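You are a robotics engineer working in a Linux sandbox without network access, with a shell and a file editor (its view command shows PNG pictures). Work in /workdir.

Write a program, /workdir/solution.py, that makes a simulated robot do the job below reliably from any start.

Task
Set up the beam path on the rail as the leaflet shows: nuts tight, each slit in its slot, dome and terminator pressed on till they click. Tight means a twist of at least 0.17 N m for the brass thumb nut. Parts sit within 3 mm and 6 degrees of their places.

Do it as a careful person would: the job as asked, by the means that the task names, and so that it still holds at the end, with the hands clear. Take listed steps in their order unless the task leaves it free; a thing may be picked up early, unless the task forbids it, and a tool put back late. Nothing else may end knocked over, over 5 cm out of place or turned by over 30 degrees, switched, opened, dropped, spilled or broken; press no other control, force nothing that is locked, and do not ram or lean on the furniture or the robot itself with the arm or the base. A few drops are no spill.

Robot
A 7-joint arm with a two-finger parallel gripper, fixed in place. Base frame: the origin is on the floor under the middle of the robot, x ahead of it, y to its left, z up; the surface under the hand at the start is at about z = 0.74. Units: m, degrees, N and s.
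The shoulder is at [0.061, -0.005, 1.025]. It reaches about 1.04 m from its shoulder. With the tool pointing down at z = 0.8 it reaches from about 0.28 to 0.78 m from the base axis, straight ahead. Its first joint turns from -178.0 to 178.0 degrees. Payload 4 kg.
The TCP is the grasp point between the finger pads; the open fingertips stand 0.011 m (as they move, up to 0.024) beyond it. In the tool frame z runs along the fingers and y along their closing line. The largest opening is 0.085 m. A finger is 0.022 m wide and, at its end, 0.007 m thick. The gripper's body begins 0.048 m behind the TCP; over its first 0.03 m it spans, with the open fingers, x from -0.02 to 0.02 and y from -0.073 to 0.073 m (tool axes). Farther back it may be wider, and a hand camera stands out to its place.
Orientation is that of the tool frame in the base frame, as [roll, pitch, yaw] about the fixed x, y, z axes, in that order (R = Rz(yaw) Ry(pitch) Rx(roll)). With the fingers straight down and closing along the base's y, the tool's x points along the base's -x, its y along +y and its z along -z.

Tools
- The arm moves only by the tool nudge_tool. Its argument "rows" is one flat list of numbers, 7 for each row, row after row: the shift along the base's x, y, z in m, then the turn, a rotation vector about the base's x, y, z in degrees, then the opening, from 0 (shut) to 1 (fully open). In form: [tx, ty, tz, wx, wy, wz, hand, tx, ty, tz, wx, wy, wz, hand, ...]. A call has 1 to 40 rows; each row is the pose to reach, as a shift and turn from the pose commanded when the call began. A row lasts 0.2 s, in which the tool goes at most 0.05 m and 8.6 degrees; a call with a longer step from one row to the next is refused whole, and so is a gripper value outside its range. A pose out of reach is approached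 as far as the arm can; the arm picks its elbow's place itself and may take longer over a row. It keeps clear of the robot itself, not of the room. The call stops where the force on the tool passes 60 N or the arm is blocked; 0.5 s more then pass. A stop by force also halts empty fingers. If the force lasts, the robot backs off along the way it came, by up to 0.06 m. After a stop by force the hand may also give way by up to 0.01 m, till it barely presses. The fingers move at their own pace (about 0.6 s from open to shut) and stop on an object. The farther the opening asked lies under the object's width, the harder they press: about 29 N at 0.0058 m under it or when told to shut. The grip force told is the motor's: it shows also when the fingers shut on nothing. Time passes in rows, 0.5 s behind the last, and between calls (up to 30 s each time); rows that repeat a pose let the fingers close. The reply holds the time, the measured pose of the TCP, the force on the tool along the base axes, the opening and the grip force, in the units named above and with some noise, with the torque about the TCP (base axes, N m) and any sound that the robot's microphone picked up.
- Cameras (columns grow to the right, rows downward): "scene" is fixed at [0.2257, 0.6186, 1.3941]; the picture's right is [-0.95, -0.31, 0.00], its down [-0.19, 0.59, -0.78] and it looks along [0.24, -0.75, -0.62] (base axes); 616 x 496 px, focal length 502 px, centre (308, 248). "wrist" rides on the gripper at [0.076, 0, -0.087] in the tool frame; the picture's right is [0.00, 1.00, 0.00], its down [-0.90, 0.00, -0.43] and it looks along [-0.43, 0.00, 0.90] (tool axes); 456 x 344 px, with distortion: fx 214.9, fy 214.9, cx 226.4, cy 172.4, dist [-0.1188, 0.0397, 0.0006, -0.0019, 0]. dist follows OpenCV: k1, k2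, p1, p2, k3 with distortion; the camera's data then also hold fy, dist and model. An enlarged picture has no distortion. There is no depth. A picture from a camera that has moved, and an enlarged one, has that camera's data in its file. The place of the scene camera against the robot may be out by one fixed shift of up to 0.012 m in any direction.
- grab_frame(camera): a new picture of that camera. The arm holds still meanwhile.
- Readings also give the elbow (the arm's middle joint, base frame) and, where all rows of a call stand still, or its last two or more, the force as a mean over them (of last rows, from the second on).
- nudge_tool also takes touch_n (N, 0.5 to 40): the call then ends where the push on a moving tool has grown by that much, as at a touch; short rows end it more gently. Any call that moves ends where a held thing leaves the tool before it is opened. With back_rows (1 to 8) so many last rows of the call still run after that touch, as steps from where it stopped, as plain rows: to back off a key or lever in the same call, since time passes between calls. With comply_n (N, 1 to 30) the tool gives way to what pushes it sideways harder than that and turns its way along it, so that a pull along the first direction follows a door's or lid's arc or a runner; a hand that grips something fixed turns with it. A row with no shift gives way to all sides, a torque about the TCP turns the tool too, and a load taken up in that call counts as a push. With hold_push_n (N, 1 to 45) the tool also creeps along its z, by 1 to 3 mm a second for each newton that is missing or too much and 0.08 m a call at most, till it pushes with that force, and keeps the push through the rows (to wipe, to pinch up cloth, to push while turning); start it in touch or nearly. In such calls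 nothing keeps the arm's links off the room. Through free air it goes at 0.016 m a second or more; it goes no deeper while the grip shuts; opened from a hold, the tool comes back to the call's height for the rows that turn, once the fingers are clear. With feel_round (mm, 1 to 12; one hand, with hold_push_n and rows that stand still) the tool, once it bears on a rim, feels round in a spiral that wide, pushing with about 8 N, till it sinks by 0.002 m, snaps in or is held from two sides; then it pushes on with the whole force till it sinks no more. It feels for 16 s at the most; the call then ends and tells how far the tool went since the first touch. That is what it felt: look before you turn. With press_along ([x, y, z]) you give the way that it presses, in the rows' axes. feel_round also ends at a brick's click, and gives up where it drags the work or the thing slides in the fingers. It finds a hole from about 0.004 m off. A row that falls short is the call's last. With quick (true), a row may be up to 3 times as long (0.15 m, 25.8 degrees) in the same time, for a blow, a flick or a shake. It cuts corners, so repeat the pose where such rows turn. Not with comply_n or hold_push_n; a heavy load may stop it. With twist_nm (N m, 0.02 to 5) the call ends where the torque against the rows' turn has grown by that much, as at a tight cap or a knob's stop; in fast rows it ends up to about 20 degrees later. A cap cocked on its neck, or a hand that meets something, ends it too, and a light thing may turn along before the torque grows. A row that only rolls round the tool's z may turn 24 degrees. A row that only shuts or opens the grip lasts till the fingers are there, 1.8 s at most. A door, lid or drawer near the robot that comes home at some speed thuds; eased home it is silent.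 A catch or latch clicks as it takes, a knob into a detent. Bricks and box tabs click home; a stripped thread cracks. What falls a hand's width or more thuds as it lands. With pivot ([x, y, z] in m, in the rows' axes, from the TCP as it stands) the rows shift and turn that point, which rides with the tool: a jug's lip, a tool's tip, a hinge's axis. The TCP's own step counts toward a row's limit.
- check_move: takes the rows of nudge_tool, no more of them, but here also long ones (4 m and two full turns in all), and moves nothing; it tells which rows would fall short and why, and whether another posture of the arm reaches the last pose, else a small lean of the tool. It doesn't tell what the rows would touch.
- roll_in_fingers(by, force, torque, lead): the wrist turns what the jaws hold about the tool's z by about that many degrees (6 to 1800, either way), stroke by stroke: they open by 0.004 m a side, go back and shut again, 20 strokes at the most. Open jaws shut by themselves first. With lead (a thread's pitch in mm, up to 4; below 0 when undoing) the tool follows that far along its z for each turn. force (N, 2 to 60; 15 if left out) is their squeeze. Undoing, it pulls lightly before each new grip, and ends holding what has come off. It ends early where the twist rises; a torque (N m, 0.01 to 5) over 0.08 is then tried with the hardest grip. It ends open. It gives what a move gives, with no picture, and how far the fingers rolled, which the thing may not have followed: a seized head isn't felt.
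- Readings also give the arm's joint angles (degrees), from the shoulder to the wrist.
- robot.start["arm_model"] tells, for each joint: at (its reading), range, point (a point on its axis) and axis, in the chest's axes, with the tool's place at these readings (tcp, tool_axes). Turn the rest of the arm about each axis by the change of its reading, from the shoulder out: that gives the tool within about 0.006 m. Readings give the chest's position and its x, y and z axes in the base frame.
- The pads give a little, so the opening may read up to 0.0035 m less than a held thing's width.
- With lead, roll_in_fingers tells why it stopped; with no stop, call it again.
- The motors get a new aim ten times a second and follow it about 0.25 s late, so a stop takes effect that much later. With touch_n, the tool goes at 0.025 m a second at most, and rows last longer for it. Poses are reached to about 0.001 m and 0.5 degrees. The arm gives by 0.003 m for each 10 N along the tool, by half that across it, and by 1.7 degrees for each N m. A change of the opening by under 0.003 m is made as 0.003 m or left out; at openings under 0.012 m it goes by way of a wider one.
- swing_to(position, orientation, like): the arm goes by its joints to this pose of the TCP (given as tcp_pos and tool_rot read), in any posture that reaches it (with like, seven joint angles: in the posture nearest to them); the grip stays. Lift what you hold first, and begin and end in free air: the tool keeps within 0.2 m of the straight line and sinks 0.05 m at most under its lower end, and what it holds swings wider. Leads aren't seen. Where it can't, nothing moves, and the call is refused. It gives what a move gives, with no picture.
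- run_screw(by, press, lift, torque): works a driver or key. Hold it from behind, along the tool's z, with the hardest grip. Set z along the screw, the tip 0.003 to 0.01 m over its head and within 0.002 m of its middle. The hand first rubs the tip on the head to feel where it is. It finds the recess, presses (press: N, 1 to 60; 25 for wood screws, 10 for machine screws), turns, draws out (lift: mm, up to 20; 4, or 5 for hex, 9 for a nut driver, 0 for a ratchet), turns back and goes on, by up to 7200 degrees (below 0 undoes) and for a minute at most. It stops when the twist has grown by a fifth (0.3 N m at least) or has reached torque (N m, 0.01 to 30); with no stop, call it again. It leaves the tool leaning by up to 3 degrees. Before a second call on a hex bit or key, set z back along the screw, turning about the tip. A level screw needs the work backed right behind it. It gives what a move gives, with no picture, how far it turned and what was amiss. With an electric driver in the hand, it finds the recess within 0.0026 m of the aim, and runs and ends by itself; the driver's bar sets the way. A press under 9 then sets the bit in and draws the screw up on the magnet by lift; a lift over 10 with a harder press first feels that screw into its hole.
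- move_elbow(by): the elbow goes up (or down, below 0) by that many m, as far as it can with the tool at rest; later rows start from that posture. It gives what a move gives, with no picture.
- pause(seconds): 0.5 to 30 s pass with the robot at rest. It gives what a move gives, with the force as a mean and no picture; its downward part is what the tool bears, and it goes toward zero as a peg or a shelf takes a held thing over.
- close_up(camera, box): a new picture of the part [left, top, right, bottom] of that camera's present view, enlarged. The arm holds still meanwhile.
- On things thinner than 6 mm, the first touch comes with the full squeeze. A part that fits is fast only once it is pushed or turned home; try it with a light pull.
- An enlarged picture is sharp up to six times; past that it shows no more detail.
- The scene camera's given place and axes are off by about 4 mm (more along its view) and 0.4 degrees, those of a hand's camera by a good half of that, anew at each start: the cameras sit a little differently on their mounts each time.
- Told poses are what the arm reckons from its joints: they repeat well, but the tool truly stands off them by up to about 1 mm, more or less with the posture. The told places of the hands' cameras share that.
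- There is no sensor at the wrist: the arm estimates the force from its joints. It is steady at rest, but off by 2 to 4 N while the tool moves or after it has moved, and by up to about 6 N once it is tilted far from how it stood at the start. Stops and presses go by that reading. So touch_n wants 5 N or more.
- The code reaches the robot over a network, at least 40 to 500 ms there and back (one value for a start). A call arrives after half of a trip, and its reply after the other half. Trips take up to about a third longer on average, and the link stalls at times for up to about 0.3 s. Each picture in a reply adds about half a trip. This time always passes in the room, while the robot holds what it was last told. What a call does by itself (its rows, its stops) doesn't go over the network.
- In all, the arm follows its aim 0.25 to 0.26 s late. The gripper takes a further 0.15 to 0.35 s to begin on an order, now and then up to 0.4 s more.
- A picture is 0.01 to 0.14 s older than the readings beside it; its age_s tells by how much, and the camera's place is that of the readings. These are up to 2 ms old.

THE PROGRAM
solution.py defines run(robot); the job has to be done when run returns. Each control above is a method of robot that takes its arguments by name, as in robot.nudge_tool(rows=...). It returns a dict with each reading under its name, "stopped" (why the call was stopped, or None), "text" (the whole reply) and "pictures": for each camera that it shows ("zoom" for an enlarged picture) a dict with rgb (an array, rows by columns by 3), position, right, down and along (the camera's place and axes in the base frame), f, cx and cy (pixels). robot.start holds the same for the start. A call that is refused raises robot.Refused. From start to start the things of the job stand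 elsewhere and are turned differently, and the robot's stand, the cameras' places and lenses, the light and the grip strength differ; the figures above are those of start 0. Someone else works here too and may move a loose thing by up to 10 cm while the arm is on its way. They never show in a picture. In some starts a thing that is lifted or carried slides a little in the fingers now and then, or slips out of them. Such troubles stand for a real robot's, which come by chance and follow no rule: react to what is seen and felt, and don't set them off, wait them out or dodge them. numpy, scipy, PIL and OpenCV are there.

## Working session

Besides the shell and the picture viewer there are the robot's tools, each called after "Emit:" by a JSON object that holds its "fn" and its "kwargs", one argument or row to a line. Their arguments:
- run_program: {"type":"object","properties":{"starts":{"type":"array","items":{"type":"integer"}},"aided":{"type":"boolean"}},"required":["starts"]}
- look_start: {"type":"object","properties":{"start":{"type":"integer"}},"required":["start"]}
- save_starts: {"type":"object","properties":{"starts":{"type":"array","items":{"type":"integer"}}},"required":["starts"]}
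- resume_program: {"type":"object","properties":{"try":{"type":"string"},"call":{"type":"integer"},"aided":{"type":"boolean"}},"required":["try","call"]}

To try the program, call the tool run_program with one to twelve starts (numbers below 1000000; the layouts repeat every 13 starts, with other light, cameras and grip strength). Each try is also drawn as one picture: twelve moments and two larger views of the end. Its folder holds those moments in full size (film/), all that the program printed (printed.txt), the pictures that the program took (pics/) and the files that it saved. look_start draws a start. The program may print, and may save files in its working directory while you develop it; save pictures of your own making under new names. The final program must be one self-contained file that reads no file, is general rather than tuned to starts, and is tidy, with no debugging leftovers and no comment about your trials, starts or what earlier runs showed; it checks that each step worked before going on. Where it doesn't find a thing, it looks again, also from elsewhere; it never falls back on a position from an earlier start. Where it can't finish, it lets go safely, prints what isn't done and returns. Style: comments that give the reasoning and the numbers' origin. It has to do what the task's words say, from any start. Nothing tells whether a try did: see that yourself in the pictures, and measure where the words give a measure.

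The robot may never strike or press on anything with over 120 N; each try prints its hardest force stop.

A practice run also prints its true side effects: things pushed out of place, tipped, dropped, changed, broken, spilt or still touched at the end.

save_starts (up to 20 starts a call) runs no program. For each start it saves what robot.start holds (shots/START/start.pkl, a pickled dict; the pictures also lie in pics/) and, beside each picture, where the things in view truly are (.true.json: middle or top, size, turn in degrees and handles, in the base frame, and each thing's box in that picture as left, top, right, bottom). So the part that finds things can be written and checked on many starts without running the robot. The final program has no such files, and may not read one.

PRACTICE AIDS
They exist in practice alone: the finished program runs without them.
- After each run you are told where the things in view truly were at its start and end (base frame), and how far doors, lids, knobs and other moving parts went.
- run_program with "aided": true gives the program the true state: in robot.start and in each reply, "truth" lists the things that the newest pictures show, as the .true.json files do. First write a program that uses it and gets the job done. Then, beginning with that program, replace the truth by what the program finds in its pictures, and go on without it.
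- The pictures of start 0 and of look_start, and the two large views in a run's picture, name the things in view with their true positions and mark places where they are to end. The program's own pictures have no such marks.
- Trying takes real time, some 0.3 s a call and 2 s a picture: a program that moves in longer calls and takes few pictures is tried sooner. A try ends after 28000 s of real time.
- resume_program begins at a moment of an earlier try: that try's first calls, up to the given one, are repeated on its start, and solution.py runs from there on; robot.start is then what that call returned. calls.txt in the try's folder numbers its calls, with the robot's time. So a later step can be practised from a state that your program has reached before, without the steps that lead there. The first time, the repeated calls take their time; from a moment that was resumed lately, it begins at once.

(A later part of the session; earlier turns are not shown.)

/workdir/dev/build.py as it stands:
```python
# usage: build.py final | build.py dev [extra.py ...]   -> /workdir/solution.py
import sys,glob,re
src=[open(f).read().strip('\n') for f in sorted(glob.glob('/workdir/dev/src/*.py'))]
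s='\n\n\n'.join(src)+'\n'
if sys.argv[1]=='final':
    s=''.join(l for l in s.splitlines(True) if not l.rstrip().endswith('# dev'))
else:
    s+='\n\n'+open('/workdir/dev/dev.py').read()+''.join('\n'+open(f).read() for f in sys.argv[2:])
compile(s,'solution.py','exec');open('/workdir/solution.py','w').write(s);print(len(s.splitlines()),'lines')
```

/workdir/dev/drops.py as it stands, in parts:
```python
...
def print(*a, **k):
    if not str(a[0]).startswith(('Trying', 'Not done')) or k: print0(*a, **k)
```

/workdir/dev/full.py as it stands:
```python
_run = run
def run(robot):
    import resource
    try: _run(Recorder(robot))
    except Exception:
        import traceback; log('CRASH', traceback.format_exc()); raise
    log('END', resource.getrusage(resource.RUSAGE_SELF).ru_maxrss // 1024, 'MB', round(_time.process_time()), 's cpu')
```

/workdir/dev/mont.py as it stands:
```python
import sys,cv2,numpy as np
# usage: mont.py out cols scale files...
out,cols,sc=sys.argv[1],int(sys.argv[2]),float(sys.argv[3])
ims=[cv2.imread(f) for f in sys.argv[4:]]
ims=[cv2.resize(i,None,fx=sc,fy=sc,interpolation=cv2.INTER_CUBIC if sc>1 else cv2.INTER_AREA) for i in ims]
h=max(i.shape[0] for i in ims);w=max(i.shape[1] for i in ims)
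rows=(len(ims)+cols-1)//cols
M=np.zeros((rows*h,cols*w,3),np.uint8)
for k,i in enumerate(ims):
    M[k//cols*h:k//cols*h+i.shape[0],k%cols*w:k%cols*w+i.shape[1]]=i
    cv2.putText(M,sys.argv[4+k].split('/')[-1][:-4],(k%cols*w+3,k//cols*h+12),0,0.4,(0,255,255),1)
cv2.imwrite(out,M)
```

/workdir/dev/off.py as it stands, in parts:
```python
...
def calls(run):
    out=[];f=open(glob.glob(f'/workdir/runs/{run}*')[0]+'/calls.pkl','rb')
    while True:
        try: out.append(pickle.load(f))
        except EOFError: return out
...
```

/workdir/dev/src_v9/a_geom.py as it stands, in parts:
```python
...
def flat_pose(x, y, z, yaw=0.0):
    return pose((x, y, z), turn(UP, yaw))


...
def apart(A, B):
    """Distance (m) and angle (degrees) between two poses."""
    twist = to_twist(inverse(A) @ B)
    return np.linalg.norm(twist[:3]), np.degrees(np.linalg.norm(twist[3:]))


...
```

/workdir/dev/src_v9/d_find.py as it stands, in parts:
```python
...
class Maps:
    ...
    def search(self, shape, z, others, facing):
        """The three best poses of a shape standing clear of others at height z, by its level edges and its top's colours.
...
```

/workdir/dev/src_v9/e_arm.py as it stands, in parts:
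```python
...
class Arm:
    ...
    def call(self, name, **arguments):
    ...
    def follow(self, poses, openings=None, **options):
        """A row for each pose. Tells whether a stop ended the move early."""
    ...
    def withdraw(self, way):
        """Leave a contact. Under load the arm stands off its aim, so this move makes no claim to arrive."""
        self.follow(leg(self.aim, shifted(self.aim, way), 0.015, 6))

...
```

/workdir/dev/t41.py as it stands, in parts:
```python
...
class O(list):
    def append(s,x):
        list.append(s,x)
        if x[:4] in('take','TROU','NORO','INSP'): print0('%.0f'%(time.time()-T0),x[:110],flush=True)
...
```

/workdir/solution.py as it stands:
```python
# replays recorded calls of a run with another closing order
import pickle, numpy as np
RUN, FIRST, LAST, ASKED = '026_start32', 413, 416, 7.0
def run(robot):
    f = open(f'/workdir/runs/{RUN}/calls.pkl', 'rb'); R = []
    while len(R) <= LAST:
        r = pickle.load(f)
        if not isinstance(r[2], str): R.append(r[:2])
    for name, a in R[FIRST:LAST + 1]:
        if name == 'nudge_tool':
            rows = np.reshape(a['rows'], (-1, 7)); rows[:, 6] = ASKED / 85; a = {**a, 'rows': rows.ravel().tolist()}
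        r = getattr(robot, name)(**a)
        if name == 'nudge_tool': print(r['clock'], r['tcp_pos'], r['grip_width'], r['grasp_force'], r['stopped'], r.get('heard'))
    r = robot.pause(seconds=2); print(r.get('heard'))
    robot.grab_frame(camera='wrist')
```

```bash
cd /workdir && python3 dev/build.py dev dev/full.py; for r in 026_start69 026_start34 026_start33; do echo == $r; grep -B7 -A1 TROUBLE runs/$r/log.txt | cut -c1-200; tail -1 runs/$r/log.txt; done
```

```text
2721 lines
== 026_start69
[184 1087s] rail support 0.7 moved [-0.7  0.1  0.2] 0.0741
[186 1091s]   held nut support 0.91 0.91  change in tool [ 0.1 -0.1  0.4] [0. 0. 0.]
[187 1092s] rail support 0.878 moved [ 0.4 -0.2 -0.2] 0.0535
[188 1094s]   lined up [ 0.2 -0.1 11.7] joints [ -9.4  42.1  -2.   90.8  -2.4  49.2 -51.3] force [-1.5 -0.7 -1.5]
[189 1105s]   touched True off seat [-0.3 -0.2  6.1] force [-1.8 -1.3 -3.1] 
[189 1105s]   sector -75 75 height 6.1
[190 1121s]   turned 0 width 0 force [-0.1 -1.8 -1.8] stopped in row 15: the held thing left the tool; the commanded pose is now the measured one
[192 1126s] TROUBLE the nut did not take the thread
[192 1126s] STATE nut
--
[458 3011s]     sits? purple [-0.1  0.2 -0.4] 0.551
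[458 3011s] STATE orange
[458 3022s] take orange cost 8.01 lean in part 60 lean 11 tip [-1.4  0.  26.7] 30 42
[461 3037s] confirm orange was 0.712 now 0.445 moved [ 0.9  2.7 -0.1] 0.576
[461 3037s]   edges 0.624 333
[463 3043s]   at grasp: touched False [ 0.1 -0.5 -1.2] 0.238 joints [-12.2  55.4  22.4  72.8 -11.2  50.7 -59.1] force [-1.5 -2.4 -2.9]
[464 3047s]   width 0 of 30 force [-1.6 -2.5  0.9]
[466 3052s] TROUBLE the fingers did not close properly on the orange part
[466 3052s] STATE orange
--
[587 3495s]     leaning terminator 0.126 0.112 [ 0.329 -0.515  0.747] [ 0.929 -0.371 -0.011]
[587 3496s]     leaning terminator 0.464 0.464 [ 0.375 -0.508  0.746] [0.992 0.126 0.016]
[587 3496s]     outline terminator [-0.866 -0.5    0.019] 0.45 0.45 [ 0.375 -0.508  0.746]
[587 3496s]     outline terminator [-1.     0.015  0.004] 0.475 0.475 [ 0.375 -0.508  0.746]
[587 3496s]   candidates [('terminator', 0.48)]
[587 3497s]   candidates [('terminator', 0.47), ('terminator', 0.46), ('terminator', 0.48), ('terminator', 0.51)]
[587 3497s] found terminator 0.468 [ 0.375 -0.508  0.746] tilt 89
[587 3497s] TROUBLE the terminator part has shifted
[587 3497s] STATE terminator
[624 3619s] END 976 MB 249 s cpu
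== 026_start34
[444 3287s] STATE orange
[444 3288s] take orange cost 1.26 lean in part 0 lean 1 tip [ 0.  0. 31.] 30 42
[446 3296s] confirm orange was 0.43 now 0.733 moved [-0.3 -1.3  0.1] 0.513
[446 3296s]   edges 0.825 288
[448 3302s]   at grasp: touched False [-0.   0.   0.1] 0.267 joints [-44.9  42.7 -18.7  98.2  18.6  42.3  17. ] force [-1.  -0.6  1. ]
[449 3305s]   width 30 of 30 force [-0.7 -0.2  1.3]
[450 3307s]   held orange support 0.76 0.77  change in tool [0.2 0.6 0.4] [0.3 1.1 0. ]
[452 3317s] TROUBLE the orange part slipped out of the fingers
[452 3317s] STATE orange
--
[468 3350s]   edges 0.772 560
[468 3352s]   candidates [('orange', 0.65)]
[468 3352s] found orange 0.633 [ 0.502 -0.259  0.748] tilt 90
[468 3353s] take orange cost 8.03 lean in part 60 lean 30 tip [ 0.1  0.  42. ] 30 42
[471 3365s] confirm orange was 0.633 now 0.739 moved [ 0.5 -0.5 -0.2] 0.252
[471 3365s]   edges 0.855 312
[473 3380s]   at grasp: touched True [ 5.3 -1.  10.4] 0.883 joints [-25.5  70.7  -5.5  41.2  13.7  96.5  15.2] force [-1.3 -0.3  1.4]
[475 3392s] TROUBLE the fingers met something on their way to the orange part
[475 3392s] STATE orange
[635 4055s] END 962 MB 222 s cpu
== 026_start33
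[472 3171s]   at grasp: touched False [0.4 0.2 0.4] 0.163 joints [ 34.9  41.3   0.4 106.   -0.4  32.5 -35.9] force [ 2.3 -2.4  3.5]
[473 3173s]   width 24.4 of 24.8 force [ 2.4 -2.5  3.5]
[474 3174s]   held dome support 0.77 0.78  change in tool [-0.1  0.3  0.7] [ 0. -0. -0.]
[477 3193s]   held dome support 0.83 0.83  change in tool [ 0.1 -0.1  0.2] [-0.  -0.2 -0. ]
[478 3195s] rail support 0.745 moved [-1.1  0.2  0.1] 0.0952
[480 3198s]   held dome support 0.84 0.84  change in tool [-0.   0.4  0.2] [-0.1 -0.  -0.1]
[481 3200s] rail support 0.417 moved [ 0.1 -0.3 -0.1] 0.057
[481 3200s] TROUBLE the rail is not where it was
[484 3242s]   elbow 0.0231 [ 57.   39.1 -15.3 106.2  15.8  36.7  68. ]
[612 3703s] END 1014 MB 248 s cpu
```

```bash
cd /workdir && sed -n 188,192p runs/026_start69/calls.log | cut -c1-330; grep -A22 "^\[192 .*STATE" runs/026_start69/log.txt | cut -c1-170; grep -A14 "^\[466 .*STATE" runs/026_start69/log.txt | cut -c1-170;  sed -n 462,465p runs/026_start69/calls.log | cut -c1-330; echo; sed -n 472,474p runs/026_start34/calls.log | cut -c1-700; grep -A14 "^\[475 .*STATE" runs/026_start34/log.txt | cut -c1-170; python3 dev/mont.py pics/m.png 3 1 runs/026_start69/o461*.jpg runs/026_start69/o48[0-3]*found.jpg runs/026_start69/o20[0-9]*found.jpg runs/026_start34/o468*found.jpg runs/026_start34/o471*.jpg  runs/026_start33/o481*
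```

```text
188 nudge_tool {'rows': 1} | clock: 449.8 ; tcp_pos: [0.5582, -0.0531, 0.8144] ; tool_rot: [-179.8, 3.8, -60.7] ; force: [-1.5, -0.7, -1.5] ; moment: [0.22, -0.15, 0.16] ; grip_width: 0.0249 ; grasp_force: 37.8 ; joint angles: [-9.4, 42.1, -2.0, 90.8, -2.4, 49.2, -51.3] ; elbow: [0.337, -0.0511, 1.3368] ; joints allow a turn abo
189 nudge_tool {'rows': 16, 'touch_n': 8} | clock: 452.5 ; tcp_pos: [0.5581, -0.0526, 0.8088] ; tool_rot: [-179.8, 3.8, -60.7] ; force: [-1.8, -1.3, -3.1] ; moment: [0.16, -0.19, 0.03] ; grip_width: 0.0249 ; grasp_force: 37.6 ; joint angles: [-9.3, 42.7, -1.9, 91.0, -2.4, 48.5, -51.2] ; elbow: [0.3401, -0.0511, 1.3339] ; joints 
190 nudge_tool {'rows': 15} | clock: 458.3 ; tcp_pos: [0.5604, -0.057, 0.8127] ; tool_rot: [-177.0, 0.4, 14.2] ; force: [-0.1, -1.8, -1.8] ; moment: [0.39, 0.08, -0.06] ; grip_width: 0.0 ; grasp_force: 30.7 ; joint angles: [-38.9, 57.4, -58.0, 89.6, 49.4, 63.3, -16.5] ; elbow: [0.3282, -0.2268, 1.256] ; joints allow a turn about
191 nudge_tool {'rows': 1} | clock: 459.5 ; tcp_pos: [0.5608, -0.0564, 0.8126] ; tool_rot: [-177.0, 0.5, 14.2] ; force: [-2.1, -1.3, -2.8] ; mean force: [-1.31, -1.36, -2.38] ; moment: [0.25, -0.24, -0.16] ; grip_width: 0.0319 ; grasp_force: 0.0 ; joint angles: [-38.8, 57.4, -58.0, 89.5, 49.4, 63.3, -16.5] ; elbow: [0.3289, -0.2
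192 nudge_tool {'rows': 6} | clock: 461.2 ; tcp_pos: [0.5616, -0.0593, 0.8684] ; tool_rot: [-177.0, 0.4, 14.1] ; force: [-1.9, -0.7, -4.4] ; moment: [0.22, -0.28, -0.2] ; grip_width: 0.0319 ; grasp_force: 0.1 ; joint angles: [-40.1, 53.4, -61.6, 86.3, 45.4, 69.6, -13.7] ; elbow: [0.3101, -0.222, 1.28] ; joints allow a turn about
[192 1126s] STATE nut
[192 1126s] hunt nut [ 0.556 -0.051  0.781]
[194 1130s]   elbow 0.0413 [ -1.7  45.3 -17.1  46.2  19.9 101.3  10. ]
[209 1153s] confirm powder was 0.66 now 0.721 moved [-0.2  0.4  0.9] 0.629
[209 1153s]   edges 0.829 451
[209 1154s]   candidates [('nut', 0.62)]
[209 1154s] found nut 0.616 [ 0.556 -0.05   0.781] tilt 1
[209 1154s]     sits? nut [-0.1  0.5  6.2] 0.801
[209 1154s]     sits? nut [-0.1  0.5  6.2] 0.801
[209 1154s]     sits? nut [-0.1  0.5  6.2] 0.801
[209 1154s] take nut cost 2.29 lean in part 0 lean 1 tip [0. 0. 4.] 24.8 36.8
[211 1161s] confirm nut was 0.616 now 0.609 moved [ 1.1 -0.7  0. ] 0.865
[211 1161s]   edges 0.781 136
[213 1167s]   at grasp: touched False [ 0.4 -0.1 -0.1] 0.168 joints [ -7.9  42.3  -2.8  93.7   2.5  44.2 -12. ] force [-1.6 -0.2 -2.3]
[214 1172s]   width 24.4 of 24.8 force [-1.4  0.3 -2. ]
[215 1173s]   held nut support 0.82 0.85  change in tool [-0.6  0.6 -0.1] [0.2 0.5 0. ]
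[215 1173s]   sector -75 75 height 6.4
[216 1189s]   turned 0 width 24.1 force [-2.1 -0.8 -2.6] None
[217 1228s]   turned 73 width 24.1 force [-2.4 -1.  -1.1] None
[218 1271s]   turned 369 width 24.1 force [-5.1 -2.3 -0.8] None
[219 1314s]   turned 665 width 24.1 force [-4.7 -1.4 -1.7] None
[220 1360s]   turned 961 width 24.1 force [-4.8  0.1 -1. ] None
[221 1408s]   turned 1257 width 24.1 force [-4.6 -0.1 -1.8] None
[466 3052s] STATE orange
[466 3052s] hunt orange [ 0.601 -0.296  0.755]
[483 3075s] confirm powder was 0.66 now 0.682 moved [-0.2 -0.4 -0.7] 0.586
[483 3075s]   edges 0.769 664
[483 3077s]   candidates [('orange', 0.62)]
[483 3077s] found orange 0.632 [ 0.585 -0.297  0.747] tilt 89
[483 3086s] take orange cost 8.83 lean in part 90 lean 1 tip [-3.5  0.  23. ] 30 42
[487 3105s] confirm orange was 0.632 now 0.754 moved [ 0.4 -0.  -0.1] 1.3
[487 3105s]   edges 0.88 295
[489 3111s]   at grasp: touched False [0.2 0.1 0. ] 0.135 joints [-20.3  56.9  19.3  70.  -19.3  56.5 -48.1] force [-2.3 -1.2 -2. ]
[490 3113s]   width 30 of 30 force [-1.6  0.  -2.8]
[491 3114s]   held orange support 0.84 0.84  change in tool [ 0.1  0.6 -0.1] [-0.   0.6  0.1]
[494 3164s]   parked at [ 0.2 -0.3 -0.8] [-1.5 -2.5  2.8]
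[497 3169s] confirm orange was 0.43 now 0.615 moved [-0.4 -0.3 -0.1] 0.727
[497 3169s]   edges 0.801 327
462 nudge_tool {'rows': 1} | clock: 1308.9 ; tcp_pos: [0.6033, -0.281, 0.8244] ; tool_rot: [179.4, -10.3, -90.7] ; force: [-2.0, -3.5, -2.6] ; moment: [0.53, -0.35, 0.09] ; grip_width: 0.0428 ; grasp_force: 0.1 ; joint angles: [-10.9, 51.5, 23.3, 71.8, -10.2, 55.6, -59.9] ; elbow: [0.3841, -0.069, 1.285] ; joints allow a turn ab
463 nudge_tool {'rows': 23, 'touch_n': 8} | clock: 1314.0 ; tcp_pos: [0.6019, -0.2895, 0.7792] ; tool_rot: [179.3, -10.3, -90.6] ; force: [-1.5, -2.4, -2.9] ; moment: [0.41, -0.26, 0.21] ; grip_width: 0.0428 ; grasp_force: 0.1 ; joint angles: [-12.2, 55.4, 22.4, 72.8, -11.2, 50.7, -59.1] ; elbow: [0.3991, -0.0789, 1.262] ; joint
464 nudge_tool {'rows': 1} | clock: 1316.1 ; tcp_pos: [0.6022, -0.2893, 0.7813] ; tool_rot: [179.4, -10.3, -90.7] ; force: [-1.6, -2.5, 0.9] ; mean force: [-1.62, -2.45, -0.21] ; moment: [0.26, -0.41, 0.18] ; grip_width: 0.0 ; grasp_force: 30.3 ; joint angles: [-12.1, 55.2, 22.4, 72.9, -11.1, 50.7, -59.1] ; elbow: [0.398, -0.078
465 nudge_tool {'rows': 1} | clock: 1317.4 ; tcp_pos: [0.6017, -0.2887, 0.78] ; tool_rot: [179.2, -10.0, -90.6] ; force: [-2.5, -1.6, -2.0] ; mean force: [-2.51, -1.92, -0.9] ; moment: [0.24, -0.41, 0.12] ; grip_width: 0.0423 ; grasp_force: 0.1 ; joint angles: [-12.3, 55.4, 22.3, 72.6, -11.2, 51.2, -59.0] ; elbow: [0.399, -0.08,

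472 nudge_tool {'rows': 1} | clock: 1541.3 ; tcp_pos: [0.5562, -0.2645, 0.8071] ; tool_rot: [179.9, 30.4, -5.2] ; force: [0.6, -0.4, 1.5] ; moment: [0.25, 0.12, 0.06] ; grip_width: 0.0424 ; grasp_force: 0.1 ; joint angles: [-24.4, 73.5, -5.3, 29.7, 13.9, 106.1, 16.7] ; elbow: [0.425, -0.1711, 1.145] ; joints allow a turn about the tool's z of: [200.0, -170.0] ; chest position: [-0.0, 0.0, 1.0248] ; chest axes: [[1.0, 0.0, 0.0], [0.0, 1.0, 0.0], [0.0, 0.0, 1.0]]
473 nudge_tool {'rows': 23, 'touch_n': 8} | clock: 1546.4 ; tcp_pos: [0.5387, -0.2637, 0.7787] ; tool_rot: [179.9, 29.3, -5.3] ; force: [-1.3, -0.3, 1.4] ; moment: [0.18, 0.02, -0.15] ; grip_width: 0.0424 ; grasp_force: 0.2 ; joint angles: [-25.5, 70.7, -5.5, 41.2, 13.7, 96.5, 15.2] ; elbow: [0.416, -0.1759, 1.1641] ; joints allow a turn about the tool's z of: [210.0, -170.0] ; chest position: [-0.0001, 0.0, 1.0248] ; chest axes: [[1.0, 0.0, 0.0001], [0.0, 1.0, 0.0], [-0.0001, 0.0, 1.0]] ; stopped in row 21: the force on the tool changed by as much as was asked; the commanded pose now lies on the row's line, as far along as the tool got
474 nudge_tool {'rows': 1} | clock: 1547.5 ; tcp_pos: [0.5386, -0.2635, 0.7791] ; tool_rot: [179.9, 29.5, -5.4] ; force: [-2.6, 0.0, 2.6] ; mean force: [-2.4, 0.06, 2.39] ; moment: [0.21, -0.25, 0.05] ; grip_width: 0.0424 ; grasp_force: 0.1 ; joint angles: [-25.5, 70.8, -5.5, 40.9, 13.7, 96.8, 15.2] ; elbow: [0.416, -0.1759, 1.1641] ; joints allow a turn about the tool's z of: [210.0, -170.0] ; chest position: [-0.0001, 0.0, 1.0248] ; chest axes: [[1.0, 0.0, 0.0002], [0.0, 1.0, 0.0], [-0.0002, 0.0, 1.0]]
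[475 3392s] STATE orange
[475 3392s] hunt orange [ 0.503 -0.26   0.748]
[491 3421s] confirm powder was 0.756 now 0.702 moved [ 0.1 -0.2 -0.3] 0.251
[491 3421s]   edges 0.803 540
[491 3422s]   candidates [('orange', 0.68)]
[491 3422s] found orange 0.645 [ 0.502 -0.259  0.748] tilt 90
[491 3423s] take orange cost 10.5 lean in part 60 lean 30 tip [ 2.1  0.  38.5] 30 42
[494 3434s] confirm orange was 0.645 now 0.72 moved [ 0.2 -0.4 -0.1] 0.419
[494 3434s]   edges 0.846 313
[496 3441s]   at grasp: touched False [0.3 0.3 0.2] 0.119 joints [-23.1  70.6   2.5  43.2   7.3  95.   17.9] force [ 0.6 -0.4  1.1]
[497 3444s]   width 30 of 30 force [0.3 0.2 1.5]
[498 3445s]   held orange support 0.81 0.81  change in tool [-0.1  0.1  0.1] [0.1 0.7 0.5]
[501 3471s]   elbow 0.0379 [  12.1   61.1   17.1   60.8   47.3   71.  -113.1]
[502 3472s]   held orange support 0.86 0.86  change in tool [-0.5  0.2 -0.3] [ 0.2 -0.4 -0.1]
[503 3474s] rail support 0.829 moved [-0.2 -0.1  0.2] 0.0759[ WARN:0@0.016] global loadsave.cpp:275 findDecoder imread_('runs/026_start33/o481*'): can't open/read file: check file path/integrity
Traceback (most recent call last):
  File "/workdir/dev/mont.py", line 5, in <module>
    ims=[cv2.resize(i,None,fx=sc,fy=sc,interpolation=cv2.INTER_CUBIC if sc>1 else cv2.INTER_AREA) for i in ims]
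         ~~~~~~~~~~^^^^^^^^^^^^^^^^^^^^^^^^^^^^^^^^^^^^^^^^^^^^^^^^^^^^^^^^^^^^^^^^^^^^^^^^^^^^^^
cv2.error: OpenCV(4.12.0) /io/opencv/modules/imgproc/src/resize.cpp:4208: error: (-215:Assertion failed) !ssize.empty() in function 'resize'
```

```bash
cd /workdir && python3 - <<'E'
import glob,re,numpy as np
np.set_printoptions(linewidth=200,suppress=True)
for d in sorted(glob.glob('runs/0*')):
    if d[5:8] not in('019','020','026'): continue
    L=open(d+'/log.txt').read().splitlines();C={int(l.split()[0]):l for l in open(d+'/calls.log')}
    J=lambda c:np.array(eval(re.search(r'joint angles: (\[.*?\])',C[c]).group(1)))
    for i,l in enumerate(L):
        if ' sector ' in l:
            c=int(l[1:].split()[0]);c0=c
            while 'joint angles' not in C[c0]: c0-=1
            k=i+1;cs=[]
            while ' turned ' in L[k]: cs.append(int(L[k][1:].split()[0]));k+=1
            print(d[5:],c,l.split('sector')[1][:8],'j',J(c0).round().astype(int),'j3:',[int(J(x)[2]) for x in cs][:5],'j7:',[int(J(x)[6]) for x in cs][:3])
E
```

```text
019_start52 151  -75 75  j [-15  43 -20  96  20  45  26] j3: [-54, -55, -52, -52, -55] j7: [76, 75, 77]
019_start52 188  -75 75  j [-15  41  -4  96   6  42 -86] j3: [-19, -15, -15, -12, -20] j7: [-23, -20, -20]
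019_start52 215  -75 75  j [-35  45 -18  90  17  48   8] j3: [-53, -53, -53, -53, -53] j7: [58, 57, 57]
019_start52 244  0 65 he j [-40  48 -12  81  12  52  50] j3: [-12, -12, -12, -12, -12] j7: [50, 50, 49]
019_start54 158  -75 75  j [ -2  34  -2 112   3  34  25] j3: [-21, -30, -37, -42, -43] j7: [82, 73, 67]
019_start54 188  -75 75  j [-32  38 -26 110  28  39  46] j3: [-50, -51, -55, -57, -51] j7: [101, 101, 97]
019_start54 220  -75 75  j [-26  37   1 105   0  37 -65] j3: [-10, -13, -12, -12, -9] j7: [0, -2, -2]
019_start54 252  0 65 he j [-47  42 -19  96  21  44  45] j3: [-18, -18, -18, -18, -18] j7: [45, 45, 45]
019_start59 163  -75 75  j [ 51  48 -15  83  14  50  69] j3: [-53, -53, -53, -53, -53] j7: [119, 119, 119]
019_start59 199  -75 70  j [ 50  46   3  84  -4  49 -86] j3: [-18, -21, -23, -17, -25] j7: [-26, -29, -30]
019_start59 231  -10 75  j [ 30  49 -16  80  16  54  43] j3: [-26, -25, -25, -25, -25] j7: [46, 46, 47]
019_start59 265  -15 45  j [ 22  51 -16  75  15  56  24] j3: [-24, -25, -24, -24, -24] j7: [33, 32, 32]
020_start53 153  -75 75  j [ 56  56 -13  65  12  59  -6] j3: [-46, -46, -46, -46, -46] j7: [51, 51, 51]
020_start53 182  -75 75  j [ 56  53   5  68  -4  58 -62] j3: [-51, -51, -51, -51, -51] j7: [-18, -18, -18]
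020_start53 211  -75 70  j [ 39  54 -12  67  14  60 -95] j3: [-45, -45, -46, -46, -46] j7: [-37, -37, -37]
020_start53 252  -55 0 h j [ 34  56  -2  62   2  62 -18] j3: [-42, -41, -41, -41, -41] j7: [16, 16, 16]
020_start55 152  -75 75  j [-17  39 -13 102  12  40  45] j3: [-30, -34, -31, -39, -37] j7: [105, 101, 103]
020_start55 181  -75 75  j [-22  41  -4  95   3  45 -10] j3: [-59, -59, -59, -59, -58] j7: [23, 24, 24]
020_start55 223  -75 75  j [-14  46  25  89 -22  49 -41] j3: [-49, -49, -49, -29, -30] j7: [-19, -19, -19]
020_start55 263  -15 50  j [-37  50   0  76  -1  54  55] j3: [-8, -9, -9, -9, -9] j7: [63, 63, 63]
020_start57 149  -75 75  j [-21  56   1  62   0  63 -13] j3: [-56, -55, -55, -56, -55] j7: [33, 33, 33]
020_start57 180  -65 75  j [-30  46 -18  87  15  49  78] j3: [-59, -59, -59, -59, -59] j7: [114, 114, 114]
020_start57 209  -75 75  j [-18  36  -6 108   7  36 -86] j3: [-11, -11, -9, -10, -10] j7: [-17, -16, -14]
020_start57 252  -65 0 h j [-16  29  -7 124   7  27  29] j3: [-24, -25, -25, -26, -25] j7: [73, 73, 74]
026_start32 198  -75 75  j [ -3  38   6 103  -6  40 -30] j3: [-30, -30, -21, -24, -19] j7: [13, 14, 22]
026_start32 228  -75 75  j [-32  43 -21  97  20  45  64] j3: [-59, -58, -57, -57, -54] j7: [111, 112, 112]
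026_start32 258  -75 75  j [-37  45 -14  89  14  47  64] j3: [-55, -52, -52, -54, -53] j7: [110, 112, 112]
026_start32 300  -65 5 h j [-40  49  -7  77   7  54   4] j3: [-53, -53, -53, -52, -52] j7: [41, 41, 40]
026_start33 168  -75 75  j [ 64  47   9  82  -9  51 -33] j3: [-47, -48, -48, -48, -48] j7: [3, 3, 3]
026_start33 198  -75 75  j [ 40  48 -15  82  13  53  -9] j3: [-50, -50, -50, -50, -50] j7: [42, 42, 42]
026_start33 230  -75 75  j [ 35  48  -7  82   7  50 -84] j3: [-38, -40, -37, -37, -39] j7: [-31, -31, -30]
026_start33 258  -60 0 h j [ 24  50 -11  76  10  54 -18] j3: [-50, -50, -50, -50, -49] j7: [16, 17, 17]
026_start34 172  -35 75  j [-3 50 -5 76  4 54 28] j3: [-31, -31, -31, -31, -31] j7: [45, 45, 46]
026_start34 204  -75 75  j [ -6  51   6  74  -3  55 -78] j3: [-50, -51, -51, -51, -51] j7: [-36, -36, -35]
026_start34 233  -75 75  j [-26  55 -16  67  16  60  54] j3: [-48, -48, -48, -48, -49] j7: [111, 112, 111]
026_start34 262  0 60 he j [-32  60 -14  54  13  67  51] j3: [-13, -13, -13, -13, -13] j7: [50, 50, 50]
026_start69 159  -75 75  j [ 12  41   9  96  -7  42 -46] j3: [-14, -13, -18, -13, -15] j7: [9, 9, 6]
026_start69 189  -75 75  j [ -9  43  -2  91  -2  48 -51] j3: [-58] j7: [-16]
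026_start69 215  -75 75  j [ -8  42  -3  94   2  44 -12] j3: [-38, -38, -35, -33, -30] j7: [35, 34, 37]
026_start69 255  -75 75  j [-26  45 -16  90  15  47  19] j3: [-56, -56, -56, -56, -56] j7: [66, 66, 65]
026_start69 297  -40 15  j [-33  48 -14  82  13  51   0] j3: [-41, -41, -41, -41, -41] j7: [21, 21, 21]
```

```bash
cd /workdir && python3 dev/mont.py pics/m.png 3 1 runs/026_start69/o461*.jpg runs/026_start69/o48[0-3]*found.jpg runs/026_start69/o20[0-9]*found.jpg runs/026_start34/o468*found.jpg runs/026_start34/o471*.jpg; ls runs/026_start69/o0*found* | head -30
```

```text
runs/026_start69/o059_01_found.jpg
runs/026_start69/o059_02_found.jpg
runs/026_start69/o059_03_found.jpg
runs/026_start69/o059_04_found.jpg
runs/026_start69/o059_05_found.jpg
runs/026_start69/o059_06_found.jpg
runs/026_start69/o059_07_found.jpg
runs/026_start69/o059_08_found.jpg
runs/026_start69/o059_09_found.jpg
runs/026_start69/o059_10_found.jpg
runs/026_start69/o059_11_found.jpg
runs/026_start69/o059_12_found.jpg
runs/026_start69/o059_13_found.jpg
runs/026_start69/o059_14_found.jpg
runs/026_start69/o059_15_found.jpg
runs/026_start69/o059_16_found.jpg
runs/026_start69/o059_17_found.jpg
runs/026_start69/o059_18_found.jpg
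runs/026_start69/o059_19_found.jpg
runs/026_start69/o059_20_found.jpg
runs/026_start69/o066_21_found.jpg
```

View /workdir/pics/m.png

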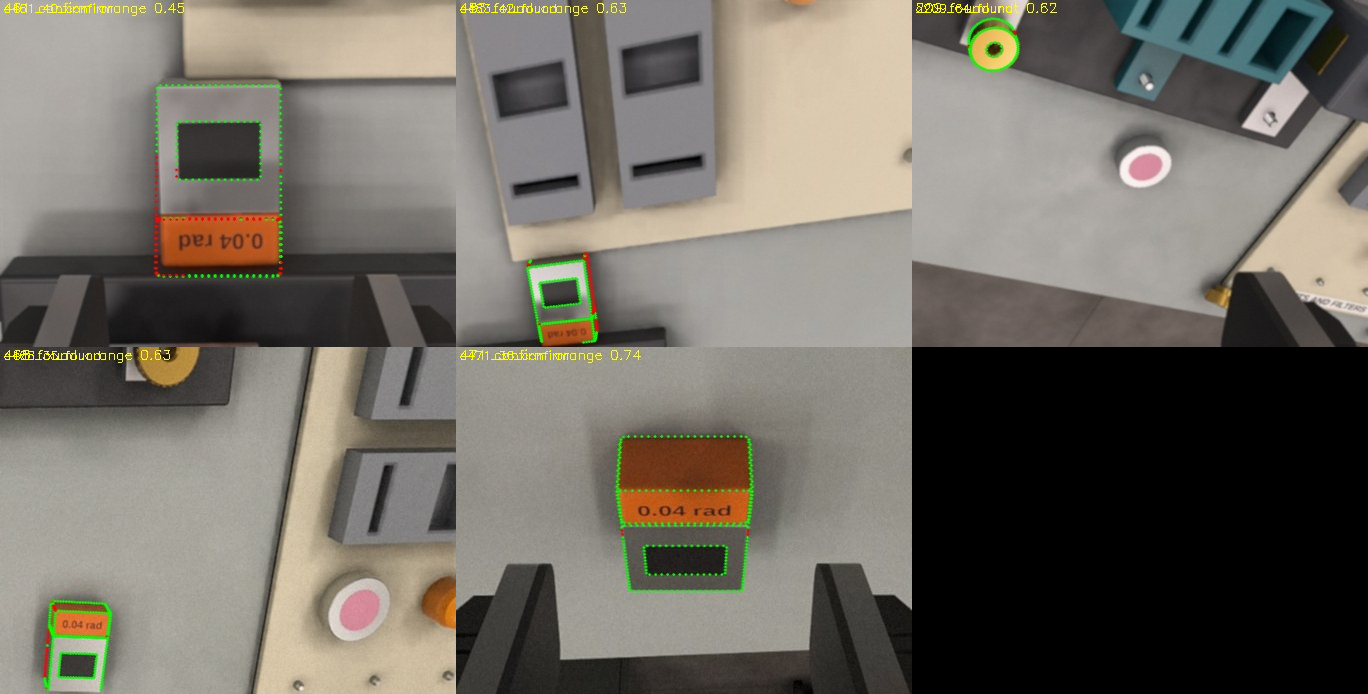

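```bash
cd /workdir && cat > dev/x4.py <<'E'
def run(robot):
    arm = Arm(robot); arm.asked = 32
    arm.follow([arm.aim]); arm.withdraw(0.05 * UP); start = arm.aim
    for step in (8.5, 12, 15, 19, 23.5):
        def rolled(a, b): return [start @ flat_pose(0, 0, 0, x) for x in np.linspace(a, b, math.ceil(abs(b - a) / step) + 1)]
        out = []
        for a, b in ((0, 75), (75, -75), (-75, 75), (75, -75), (-75, 0)):
            t0 = robot.pause(seconds=0.5)['clock']
            arm.follow(rolled(a, b)); t1 = float(arm.text.split('clock: ')[1].split()[0])
            out.append('j3 %d j7 %d off %.1f t %.1f' % (arm.joints[2], arm.joints[6], apart(arm.tool, start)[0] / MM, t1 - t0))
        print(step, ' | '.join(out))
        arm.call('move_elbow', by=0.1); print('  reset', arm.joints)
E
python3 dev/build.py dev dev/x4.py
```

```text
2726 lines
```

Emit:
{"fn": "resume_program", "kwargs": {
  "try": "026_start69",
  "call": 189
}}

```text
start 69: the program ran to its end; ended at 554 s after 57 calls; force stops 0; side effects: none; picture: runs/030_start69/film.png
truly, at the start (base frame, m): alignment rail middle [0.598, -0.056, 0.788], turned -91.0 degrees; silver slit holder middle [0.497, 0.316, 0.772], turned -91.0 degrees; sample stage middle [0.505, 0.213, 0.762], turned -91.0 degrees; teal slit holder middle [0.647, 0.314, 0.772], turned -91.0 degrees; strip detector middle [0.646, 0.21, 0.783], turned -91.0 degrees; brass scatter screen middle [0.589, 0.263, 0.774], turned -91.0 degrees; orange foil cassette middle [0.583, -0.4, 0.774], turned -90.0 degrees; red divergence slit middle [0.628, -0.364, 0.763], turned -124.0 degrees; yellow beam mask middle [0.516, -0.514, 0.771], turned -149.0 degrees; blue guard slit middle [0.684, -0.37,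 0.763], turned -53.0 degrees; green receiving slit middle [0.487, -0.558, 0.755], turned 34.0 degrees; white beta filter middle [0.658, -0.443, 0.763], turned 164.0 degrees; purple attenuator middle [0.527, -0.44, 0.774], turned -90.0 degrees; orange foil cassette middle [0.602, -0.298, 0.755], turned -91.0 degrees; pink powder mount middle [0.49, -0.189, 0.747], turned 69.0 degrees; brass thumb nut middle [0.385, -0.322, 0.751], turned -168.0 degrees
truly, at the end (base frame, m): alignment rail middle [0.598, -0.056, 0.788], turned -91.0 degrees; silver slit holder middle [0.601, 0.047, 0.784], turned -91.0 degrees; sample stage middle [0.609, -0.05, 0.774], turned -91.0 degrees; teal slit holder middle [0.599, -0.147, 0.784], turned -91.0 degrees; strip detector middle [0.599, -0.24, 0.795], turned -91.0 degrees; brass scatter screen middle [0.589, 0.263, 0.774], turned -91.0 degrees; orange foil cassette middle [0.583, -0.4, 0.774], turned -90.0 degrees; red divergence slit middle [0.628, -0.364, 0.763], turned -124.0 degrees; yellow beam mask middle [0.516, -0.514, 0.771], turned -149.0 degrees; blue guard slit middle [0.684, -0.37, 0.763], turned -53.0 degrees; green receiving slit middle [0.487, -0.558, 0.755], turned 34.0 degrees; white beta filter middle [0.658, -0.443, 0.763], turned 164.0 degrees; purple attenuator middle [0.527, -0.44, 0.774], turned -90.0 degrees; orange foil cassette middle [0.602, -0.298, 0.754], turned -91.0 degrees; pink powder mount middle [0.49, -0.189, 0.747], turned 69.0 degrees; brass thumb nut middle [0.384, -0.322, 0.751], turned -170.0 degrees
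8.5 j3 19 j7 -114 off 0.9 t 2.6 | j3 -21 j7 11 off 0.5 t 4.3 | j3 18 j7 -114 off 0.6 t 4.4 | j3 -21 j7 11 off 0.4 t 4.3 | j3 -1 j7 -51 off 0.4 t 2.5
  reset [ -9.2  38.2  -1.9  88.6  -2.3  55.2 -51.7]
12 j3 18 j7 -114 off 0.3 t 2.2 | j3 -20 j7 11 off 0.4 t 3.3 | j3 19 j7 -114 off 0.6 t 3.3 | j3 -21 j7 11 off 0.6 t 3.3 | j3 0 j7 -50 off 0.6 t 2.1
  reset [ -8.7  38.3  -0.7  88.4  -3.6  55.6 -50.3]
15 j3 55 j7 -92 off 0.3 t 1.7 | j3 -26 j7 8 off 0.5 t 2.8 | j3 40 j7 -102 off 0.8 t 2.9 | j3 -35 j7 2 off 0.4 t 2.9 | j3 22 j7 -37 off 0.7 t 1.8
  reset [ -2.4  38.2   9.3  88.8 -10.5  56.  -44.6]
19 j3 64 j7 -88 off 0.5 t 1.8 | j3 -48 j7 -5 off 1.2 t 2.6 | j3 64 j7 -88 off 0.7 t 2.7 | j3 -48 j7 -6 off 0.7 t 2.6 | j3 8 j7 -45 off 1.0 t 1.6
  reset [ -3.   38.2   8.4  88.9 -10.   55.9 -45. ]
23.5 j3 64 j7 -88 off 0.3 t 1.8 | j3 -51 j7 -8 off 1.2 t 2.6 | j3 64 j7 -88 off 0.4 t 2.7 | j3 -51 j7 -8 off 1.0 t 2.7 | j3 4 j7 -47 off 1.1 t 1.7
  reset [ -5.2  38.1   4.4  88.8  -6.8  55.5 -47.7]
```

```bash
cd /workdir && cat dev/src/a_geom.py
```

```text
import collections
import contextlib
import copy
import functools
import itertools
import math

import cv2
import numpy as np
from scipy import linalg, ndimage
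from scipy.sparse.csgraph import dijkstra
from scipy.spatial import ConvexHull, KDTree
from scipy.spatial.transform import Rotation

MM = 0.001
UP = np.array([0.0, 0.0, 1.0])


# ------------------------------------------------------------------ poses (4 x 4, metres)

def unit(v):
    return v / (np.linalg.norm(v, axis=-1, keepdims=True) + 1e-12)


def turn(axis, degrees):
    return Rotation.from_rotvec(np.radians(degrees) * unit(np.asarray(axis, float))).as_matrix()


def pose(position=(0, 0, 0), rotation=np.eye(3)):
    T = np.zeros(np.shape(rotation)[:-2] + (4, 4))
    T[..., :3, :3], T[..., :3, 3], T[..., 3, 3] = rotation, position, 1
    return T


def flat_pose(x, y, z, yaw=0.0):
    return pose((x, y, z), turn(UP, yaw))


def inverse(T):
    return np.linalg.inv(T)                 # a mere transpose would triple rounding errors at each update of a pose


def apply(T, points):
    return np.asarray(points) @ T[:3, :3].T + T[:3, 3]


def apply_each(poses, points):
    return points @ poses[:, :3, :3].transpose(0, 2, 1) + poses[:, None, :3, 3]


def shifted(T, by):
    return pose(T[..., :3, 3] + by, T[..., :3, :3])


def backed(tool, by):
    """A tool pose drawn back along its fingers."""
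    return shifted(tool, -by * tool[..., :3, 2])


def from_twist(t):
    return pose(t[..., :3], Rotation.from_rotvec(t[..., 3:]).as_matrix())


def to_twist(T):
    return np.concatenate([T[..., :3, 3], Rotation.from_matrix(T[..., :3, :3]).as_rotvec()], -1)


def apart(A, B):
    """Distance (m) and angle (degrees) between two poses."""
    twist = to_twist(inverse(A) @ B)
    return np.linalg.norm(twist[:3]), np.degrees(np.linalg.norm(twist[3:]))


def angle_between(a, b):
    return np.degrees(np.arccos(np.clip(np.sum(unit(a) * unit(b), -1), -1, 1)))


def rotation_between(a, b):
    """The shortest rotation that takes direction a to direction b."""
    axis = np.cross(a, b)
    if np.linalg.norm(axis) < 1e-9:
        axis = np.cross(a, [0.6, 0.8, 0.01])
    return turn(axis, angle_between(a, b))


def heading(v):
    return np.degrees(np.arctan2(v[..., 1], v[..., 0]))


def wrapped(degrees):
    return (degrees + 180.0) % 360.0 - 180.0


# ------------------------------------------------------------------ solid models (drawn in mm)

def block(x0, x1, y0, y1, z0, z1, radius=0.0):
    """Corners of a box whose edges may be rounded."""
    points = []
    for sign in itertools.product((-1, 1), repeat=3):
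        corner = np.where(np.array(sign) < 0, (x0, y0, z0), (x1, y1, z1)) - radius * np.array(sign)
        ways = list(itertools.product((0, 1), repeat=3))[1:] if radius else [(1, 1, 1)]
        points += [corner + radius * unit(np.multiply(way, sign) * 1.0) for way in ways]
    return np.array(points)


def circle(radius, z, x=0.0, y=0.0, sides=24):
    a = np.arange(sides) * 2 * np.pi / sides
    return np.c_[x + radius * np.cos(a), y + radius * np.sin(a), np.full(sides, float(z))]


def turned(profile, x=0.0, y=0.0, sides=24):
    """Corners of an upright lathe-turned solid; profile lists (radius, height)."""
    return np.vstack([circle(r, z, x, y, sides) for r, z in profile])


def oblong(x, y, half_x, half_y, z):
    return np.array([[x + i * half_x, y + j * half_y, z] for i, j in ((-1, -1), (1, -1), (1, 1), (-1, 1))])


def mouth(rim, throat):
    """Lines of a chamfered opening in a top face: its rim, and the throat under the chamfer."""
    return [(rim, UP, 0.0), (throat, None, rim[0, 2] - throat[0, 2])]


def crossing(planes, origins, rays):
    """How far along each ray it enters and leaves a convex solid; it misses if it would leave first."""
    rate = rays @ planes[:, :3].T
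    t = -(origins @ planes[:, :3].T + planes[:, 3]) / np.where(np.abs(rate) < 1e-9, 1e-9, rate)
    return np.where(rate <= -1e-9, t, 0).max(1), np.where(rate > -1e-9, t, np.inf).min(1)


class Shape:
    """A rigid thing made of convex solids (colour, corners) with lines and patches drawn on them.

    It keeps what the fits need: face planes for hiding, samples along all edges with the
    normals of the two faces that meet there, and coloured samples of the surface.
    A line is (corners, normal of its face or None for a chamfer's throat, depth under the surface);
    a patch is (colour, corners, normal of its face); a hollow is the corners of a slot or bore.
    """

    def __init__(self, solids, lines=(), spacing=1.5, patches=(), hollows=(), round_about_z=False):
        self.round = round_about_z
        self.spacing = spacing * MM
        self.hollows = [np.unique(ConvexHull(np.multiply(c, MM)).equations.round(7), axis=0) for c in hollows]
        hulls, edges, skin = [], [], []
        for colour, corners in solids:
            corners = np.asarray(corners, float) * MM
            hull = ConvexHull(corners)
            hulls.append(np.unique(hull.equations.round(7), axis=0))
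            for face, others in enumerate(hull.neighbors):
                for k, other in enumerate(others):
                    n1, n2 = hull.equations[face, :3], hull.equations[other, :3]
                    if other > face and n1 @ n2 < 0.9999:
                        a, b = corners[np.delete(hull.simplices[face], k)]
                        edges.append((a, b, n1, n2, n1 @ n2 < 0.85, 0.0))
            skin += [(*spot, colour) for spot in self._surface(corners, hull)]
        for corners, normal, depth in list(lines) + [(c, n, 0.0) for _, c, n in patches]:
            corners = np.asarray(corners, float) * MM
            for a, b in zip(corners, np.roll(corners, -1, 0)):
                n = unit(unit(np.cross(UP, b - a)) + UP) if normal is None else np.asarray(normal, float)
                edges.append((a, b, n, n, True, depth * MM))
        rows = []
        for a, b, n1, n2, crease, depth in edges:
            length = np.linalg.norm(b - a)
            count = max(1, round(length / self.spacing))
            for s in (np.arange(count) + 0.5) / count:
                rows.append(np.r_[a + s * (b - a), (b - a) / length, n1, n2, crease, depth, length / count / MM])
        rows = np.array(rows)
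        self.points, self.tangents, self.n1, self.n2 = (rows[:, i:i + 3] for i in (0, 3, 6, 9))
        self.crease, self.depth, self.length = rows[:, 12] > 0, rows[:, 13], rows[:, 14]
        self._set_solids([(colour, np.asarray(c, float) * MM) for colour, c in solids], hulls)
        points, normals, areas, colours = (np.array(column) for column in zip(*skin))
        outer = self.distance(points + 0.3 * MM * normals) > 0
        self.skin, self.skin_normals, self.skin_areas = points[outer], normals[outer], areas[outer]
        self.skin_colours = colours[outer].astype(object)
        for colour, corners, normal in patches:
            slab = ConvexHull(np.vstack([np.add(corners, np.multiply(normal, d)) for d in (-0.5, 0.5)]) * MM).equations
            self.skin_colours[(self.skin @ slab[:, :3].T + slab[:, 3]).max(1) < 0] = colour

    def _set_solids(self, solids, hulls):
        self.solids, self.hulls, self.planes = solids, hulls, np.vstack(hulls)
        self.first_plane = np.cumsum([0] + [len(h) for h in hulls[:-1]])
        self.boxes = np.array([(c.min(0), c.max(0)) for _, c in solids])
        self.corners = np.vstack([c for _, c in solids])
        self.low, self.high = self.corners.min(0), self.corners.max(0)
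        self.centre = (self.low + self.high) / 2
        self.radius = np.linalg.norm(self.corners - self.centre, axis=1).max()

    @staticmethod
    def joined(parts):
        """One shape made of several (shape, pose) pairs."""
        whole = copy.copy(parts[0][0])
        for name in ("probes", "feelers"):
            whole.__dict__.pop(name, None)
        for name in ("points", "skin"):
            setattr(whole, name, np.vstack([apply(T, getattr(s, name)) for s, T in parts]))
        for name in ("tangents", "n1", "n2", "skin_normals"):
            setattr(whole, name, np.vstack([getattr(s, name) @ T[:3, :3].T for s, T in parts]))
        for name in ("crease", "depth", "length", "skin_areas", "skin_colours"):
            setattr(whole, name, np.concatenate([getattr(s, name) for s, _ in parts]))
        whole.hollows = [planes @ inverse(T) for s, T in parts for planes in s.hollows]
        whole._set_solids([(colour, apply(T, c)) for s, T in parts for colour, c in s.solids],
                          [planes @ inverse(T) for s, T in parts for planes in s.hulls])
        return whole

    def probes(self):
        """Points for clearance checks: the corners, and edge and surface samples thinned to a grid."""
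        points = np.vstack([self.points, self.skin])
        _, kept = np.unique(np.round(points / max(self.spacing, 3 * MM)), axis=0, return_index=True)
        return np.vstack([self.corners, points[kept]])

    def feelers(self):
        """A few well-spread points of the material, for quick checks of many poses; corners count double."""
        points, chosen = np.vstack([self.corners, self.skin[self.gaps(self.skin - 0.2 * MM * self.skin_normals, MM) < 0]]), []
        away = np.linalg.norm(points - self.centre, axis=1)
        for _ in range(48):
            chosen.append(points[np.argmax(away * (1 + (np.arange(len(points)) < len(self.corners))))])
            away = np.minimum(away, np.linalg.norm(points - chosen[-1], axis=1))
        return np.array(chosen)

    def gap(self, points, most):
        """The least distance of any of the points from the solids, if that is under most."""
        reach = max(most, 0)
        points = points[((points > self.low - reach) & (points < self.high + reach)).all(1)]
        for (low, high), planes in zip(self.boxes, self.hulls) if len(points) else ():
            near = points[((points > low - reach) & (points < high + reach)).all(1)]
            if len(near):
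                most = min(most, (near @ planes[:, :3].T + planes[:, 3]).max(1).min())
        return most

    def _surface(self, corners, hull):
        """Evenly spread samples (point, normal, mm²) of a hull, from a low-discrepancy sequence."""
        a, b, c = (corners[hull.simplices[:, i]] for i in range(3))
        area = np.cumsum(np.linalg.norm(np.cross(b - a, c - a), axis=1) / 2)
        count = int(np.clip(area[-1] / (2 * self.spacing) ** 2, 8, 400))
        k = np.arange(count) + 0.5
        face = np.searchsorted(area, k / count * area[-1])
        u, v = np.sqrt(k * 0.7548777 % 1)[:, None], (k * 0.5698403 % 1)[:, None]
        points = a[face] * (1 - u) + b[face] * u * (1 - v) + c[face] * u * v
        return zip(points, hull.equations[face, :3], itertools.repeat(area[-1] / count / MM ** 2))

    def distance(self, points):
        """Signed distance to the nearest face plane: exact over faces, a little short at corners."""
        return functools.reduce(np.minimum, ((points @ planes[:, :3].T + planes[:, 3]).max(1) for planes in self.hulls))

    def gaps(self, points, most):
        """The distance (up to most) of each point from the material, with the hollows taken out; below 0 inside it."""
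        gaps = np.full(len(points), float(most))
        for (low, high), planes in zip(self.boxes, self.hulls):
            near = np.flatnonzero(((points > low - most) & (points < high + most)).all(1))
            gaps[near] = np.minimum(gaps[near], (planes[:, :3] @ points[near].T + planes[:, 3:]).max(0))
        inside = np.flatnonzero(gaps < 0)
        for planes in self.hollows:
            gaps[inside] = np.maximum(gaps[inside], -(planes[:, :3] @ points[inside].T + planes[:, 3:]).max(0))
        return gaps

    def hides(self, points, eye, slack=0.2 * MM):
        """Which sight lines from the points to the eye (both in this frame) pass through a solid."""
        ray = eye - points
        to_centre = self.centre - points
        along = np.clip(np.sum(to_centre * ray, 1) / np.sum(ray * ray, 1), 0, 1)
        near = np.linalg.norm(to_centre - along[:, None] * ray, axis=1) < self.radius - min(slack, 0)
        hidden = np.zeros(len(points), bool)
        if near.any():
            outside = points[near] @ self.planes[:, :3].T + self.planes[:, 3] + slack
            rate = ray[near] @ self.planes[:, :3].T
            t = -outside / np.where(np.abs(rate) < 1e-12, 1e-12, rate)
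            enter = np.maximum.reduceat(np.where(rate <= -1e-12, t, 0), self.first_plane, 1)
            leave = np.minimum.reduceat(np.where(rate > -1e-12, t, 1), self.first_plane, 1)
            hidden[near] = (np.maximum(enter, 0) < np.minimum(leave, 1)).any(1)
        return hidden

    def cast(self, origins, rays):
        """How far each ray (a unit vector) goes till it meets the material."""
        origins, hit = np.broadcast_to(origins, rays.shape), np.full(len(rays), np.inf)
        for box, planes in zip(self.boxes, self.hulls):
            to_middle = box.mean(0) - origins
            near = np.flatnonzero(np.sum(to_middle ** 2, 1) - np.sum(to_middle * rays, 1) ** 2 < np.sum((box[1] - box[0]) ** 2) / 4)
            enter, leave = crossing(planes, origins[near], rays[near])
            hit[near] = np.minimum(hit[near], np.where(enter < leave, enter, np.inf))
        met = np.flatnonzero(np.isfinite(hit))
        for planes in self.hollows:
            enter, leave = crossing(planes, origins[met], rays[met])
            hit[met] = np.where((enter < hit[met]) & (hit[met] < leave), leave, hit[met])
        return hit

    def visible_edges(self, eye):
        """Indices of the edge samples that show from the eye, and which of them lie on an outline."""
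        ray = unit(eye - self.points)
        f1, f2 = np.sum(ray * self.n1, 1), np.sum(ray * self.n2, 1)
        outline = f1 * f2 < 0
        index = np.flatnonzero(outline | (self.crease & (np.minimum(f1, f2) > 0.12)))
        index = index[~self.hides(self.points[index] + self.depth[index, None] * UP, eye)]
        return index, outline[index]


class Thing:
    """A shape at a pose."""

    def __init__(self, name, shape, T):
        self.name, self.shape, self.T = name, shape, T
        self.likeness = 0.0                 # how well pictures bore the pose out

    @property
    def centre(self):
        return apply(self.T, self.shape.centre)

    def at(self, T):
        return Thing(self.name, self.shape, T)

    def local(self, points):
        return (np.asarray(points) - self.T[:3, 3]) @ self.T[:3, :3]

    def distance(self, points):
        return self.shape.distance(self.local(points))

    def hides(self, points, eye, slack=0.2 * MM):
        return self.shape.hides(self.local(points), self.local(eye), slack)

    def cast(self, origins, rays):
        return self.shape.cast(self.local(origins), rays @ self.T[:3, :3])


def hidden_by(things, points, eye, slack=-0.3 * MM):
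    hidden = np.zeros(len(points), bool)
    for thing in things:
        hidden |= thing.hides(points, eye, slack)
    return hidden
```

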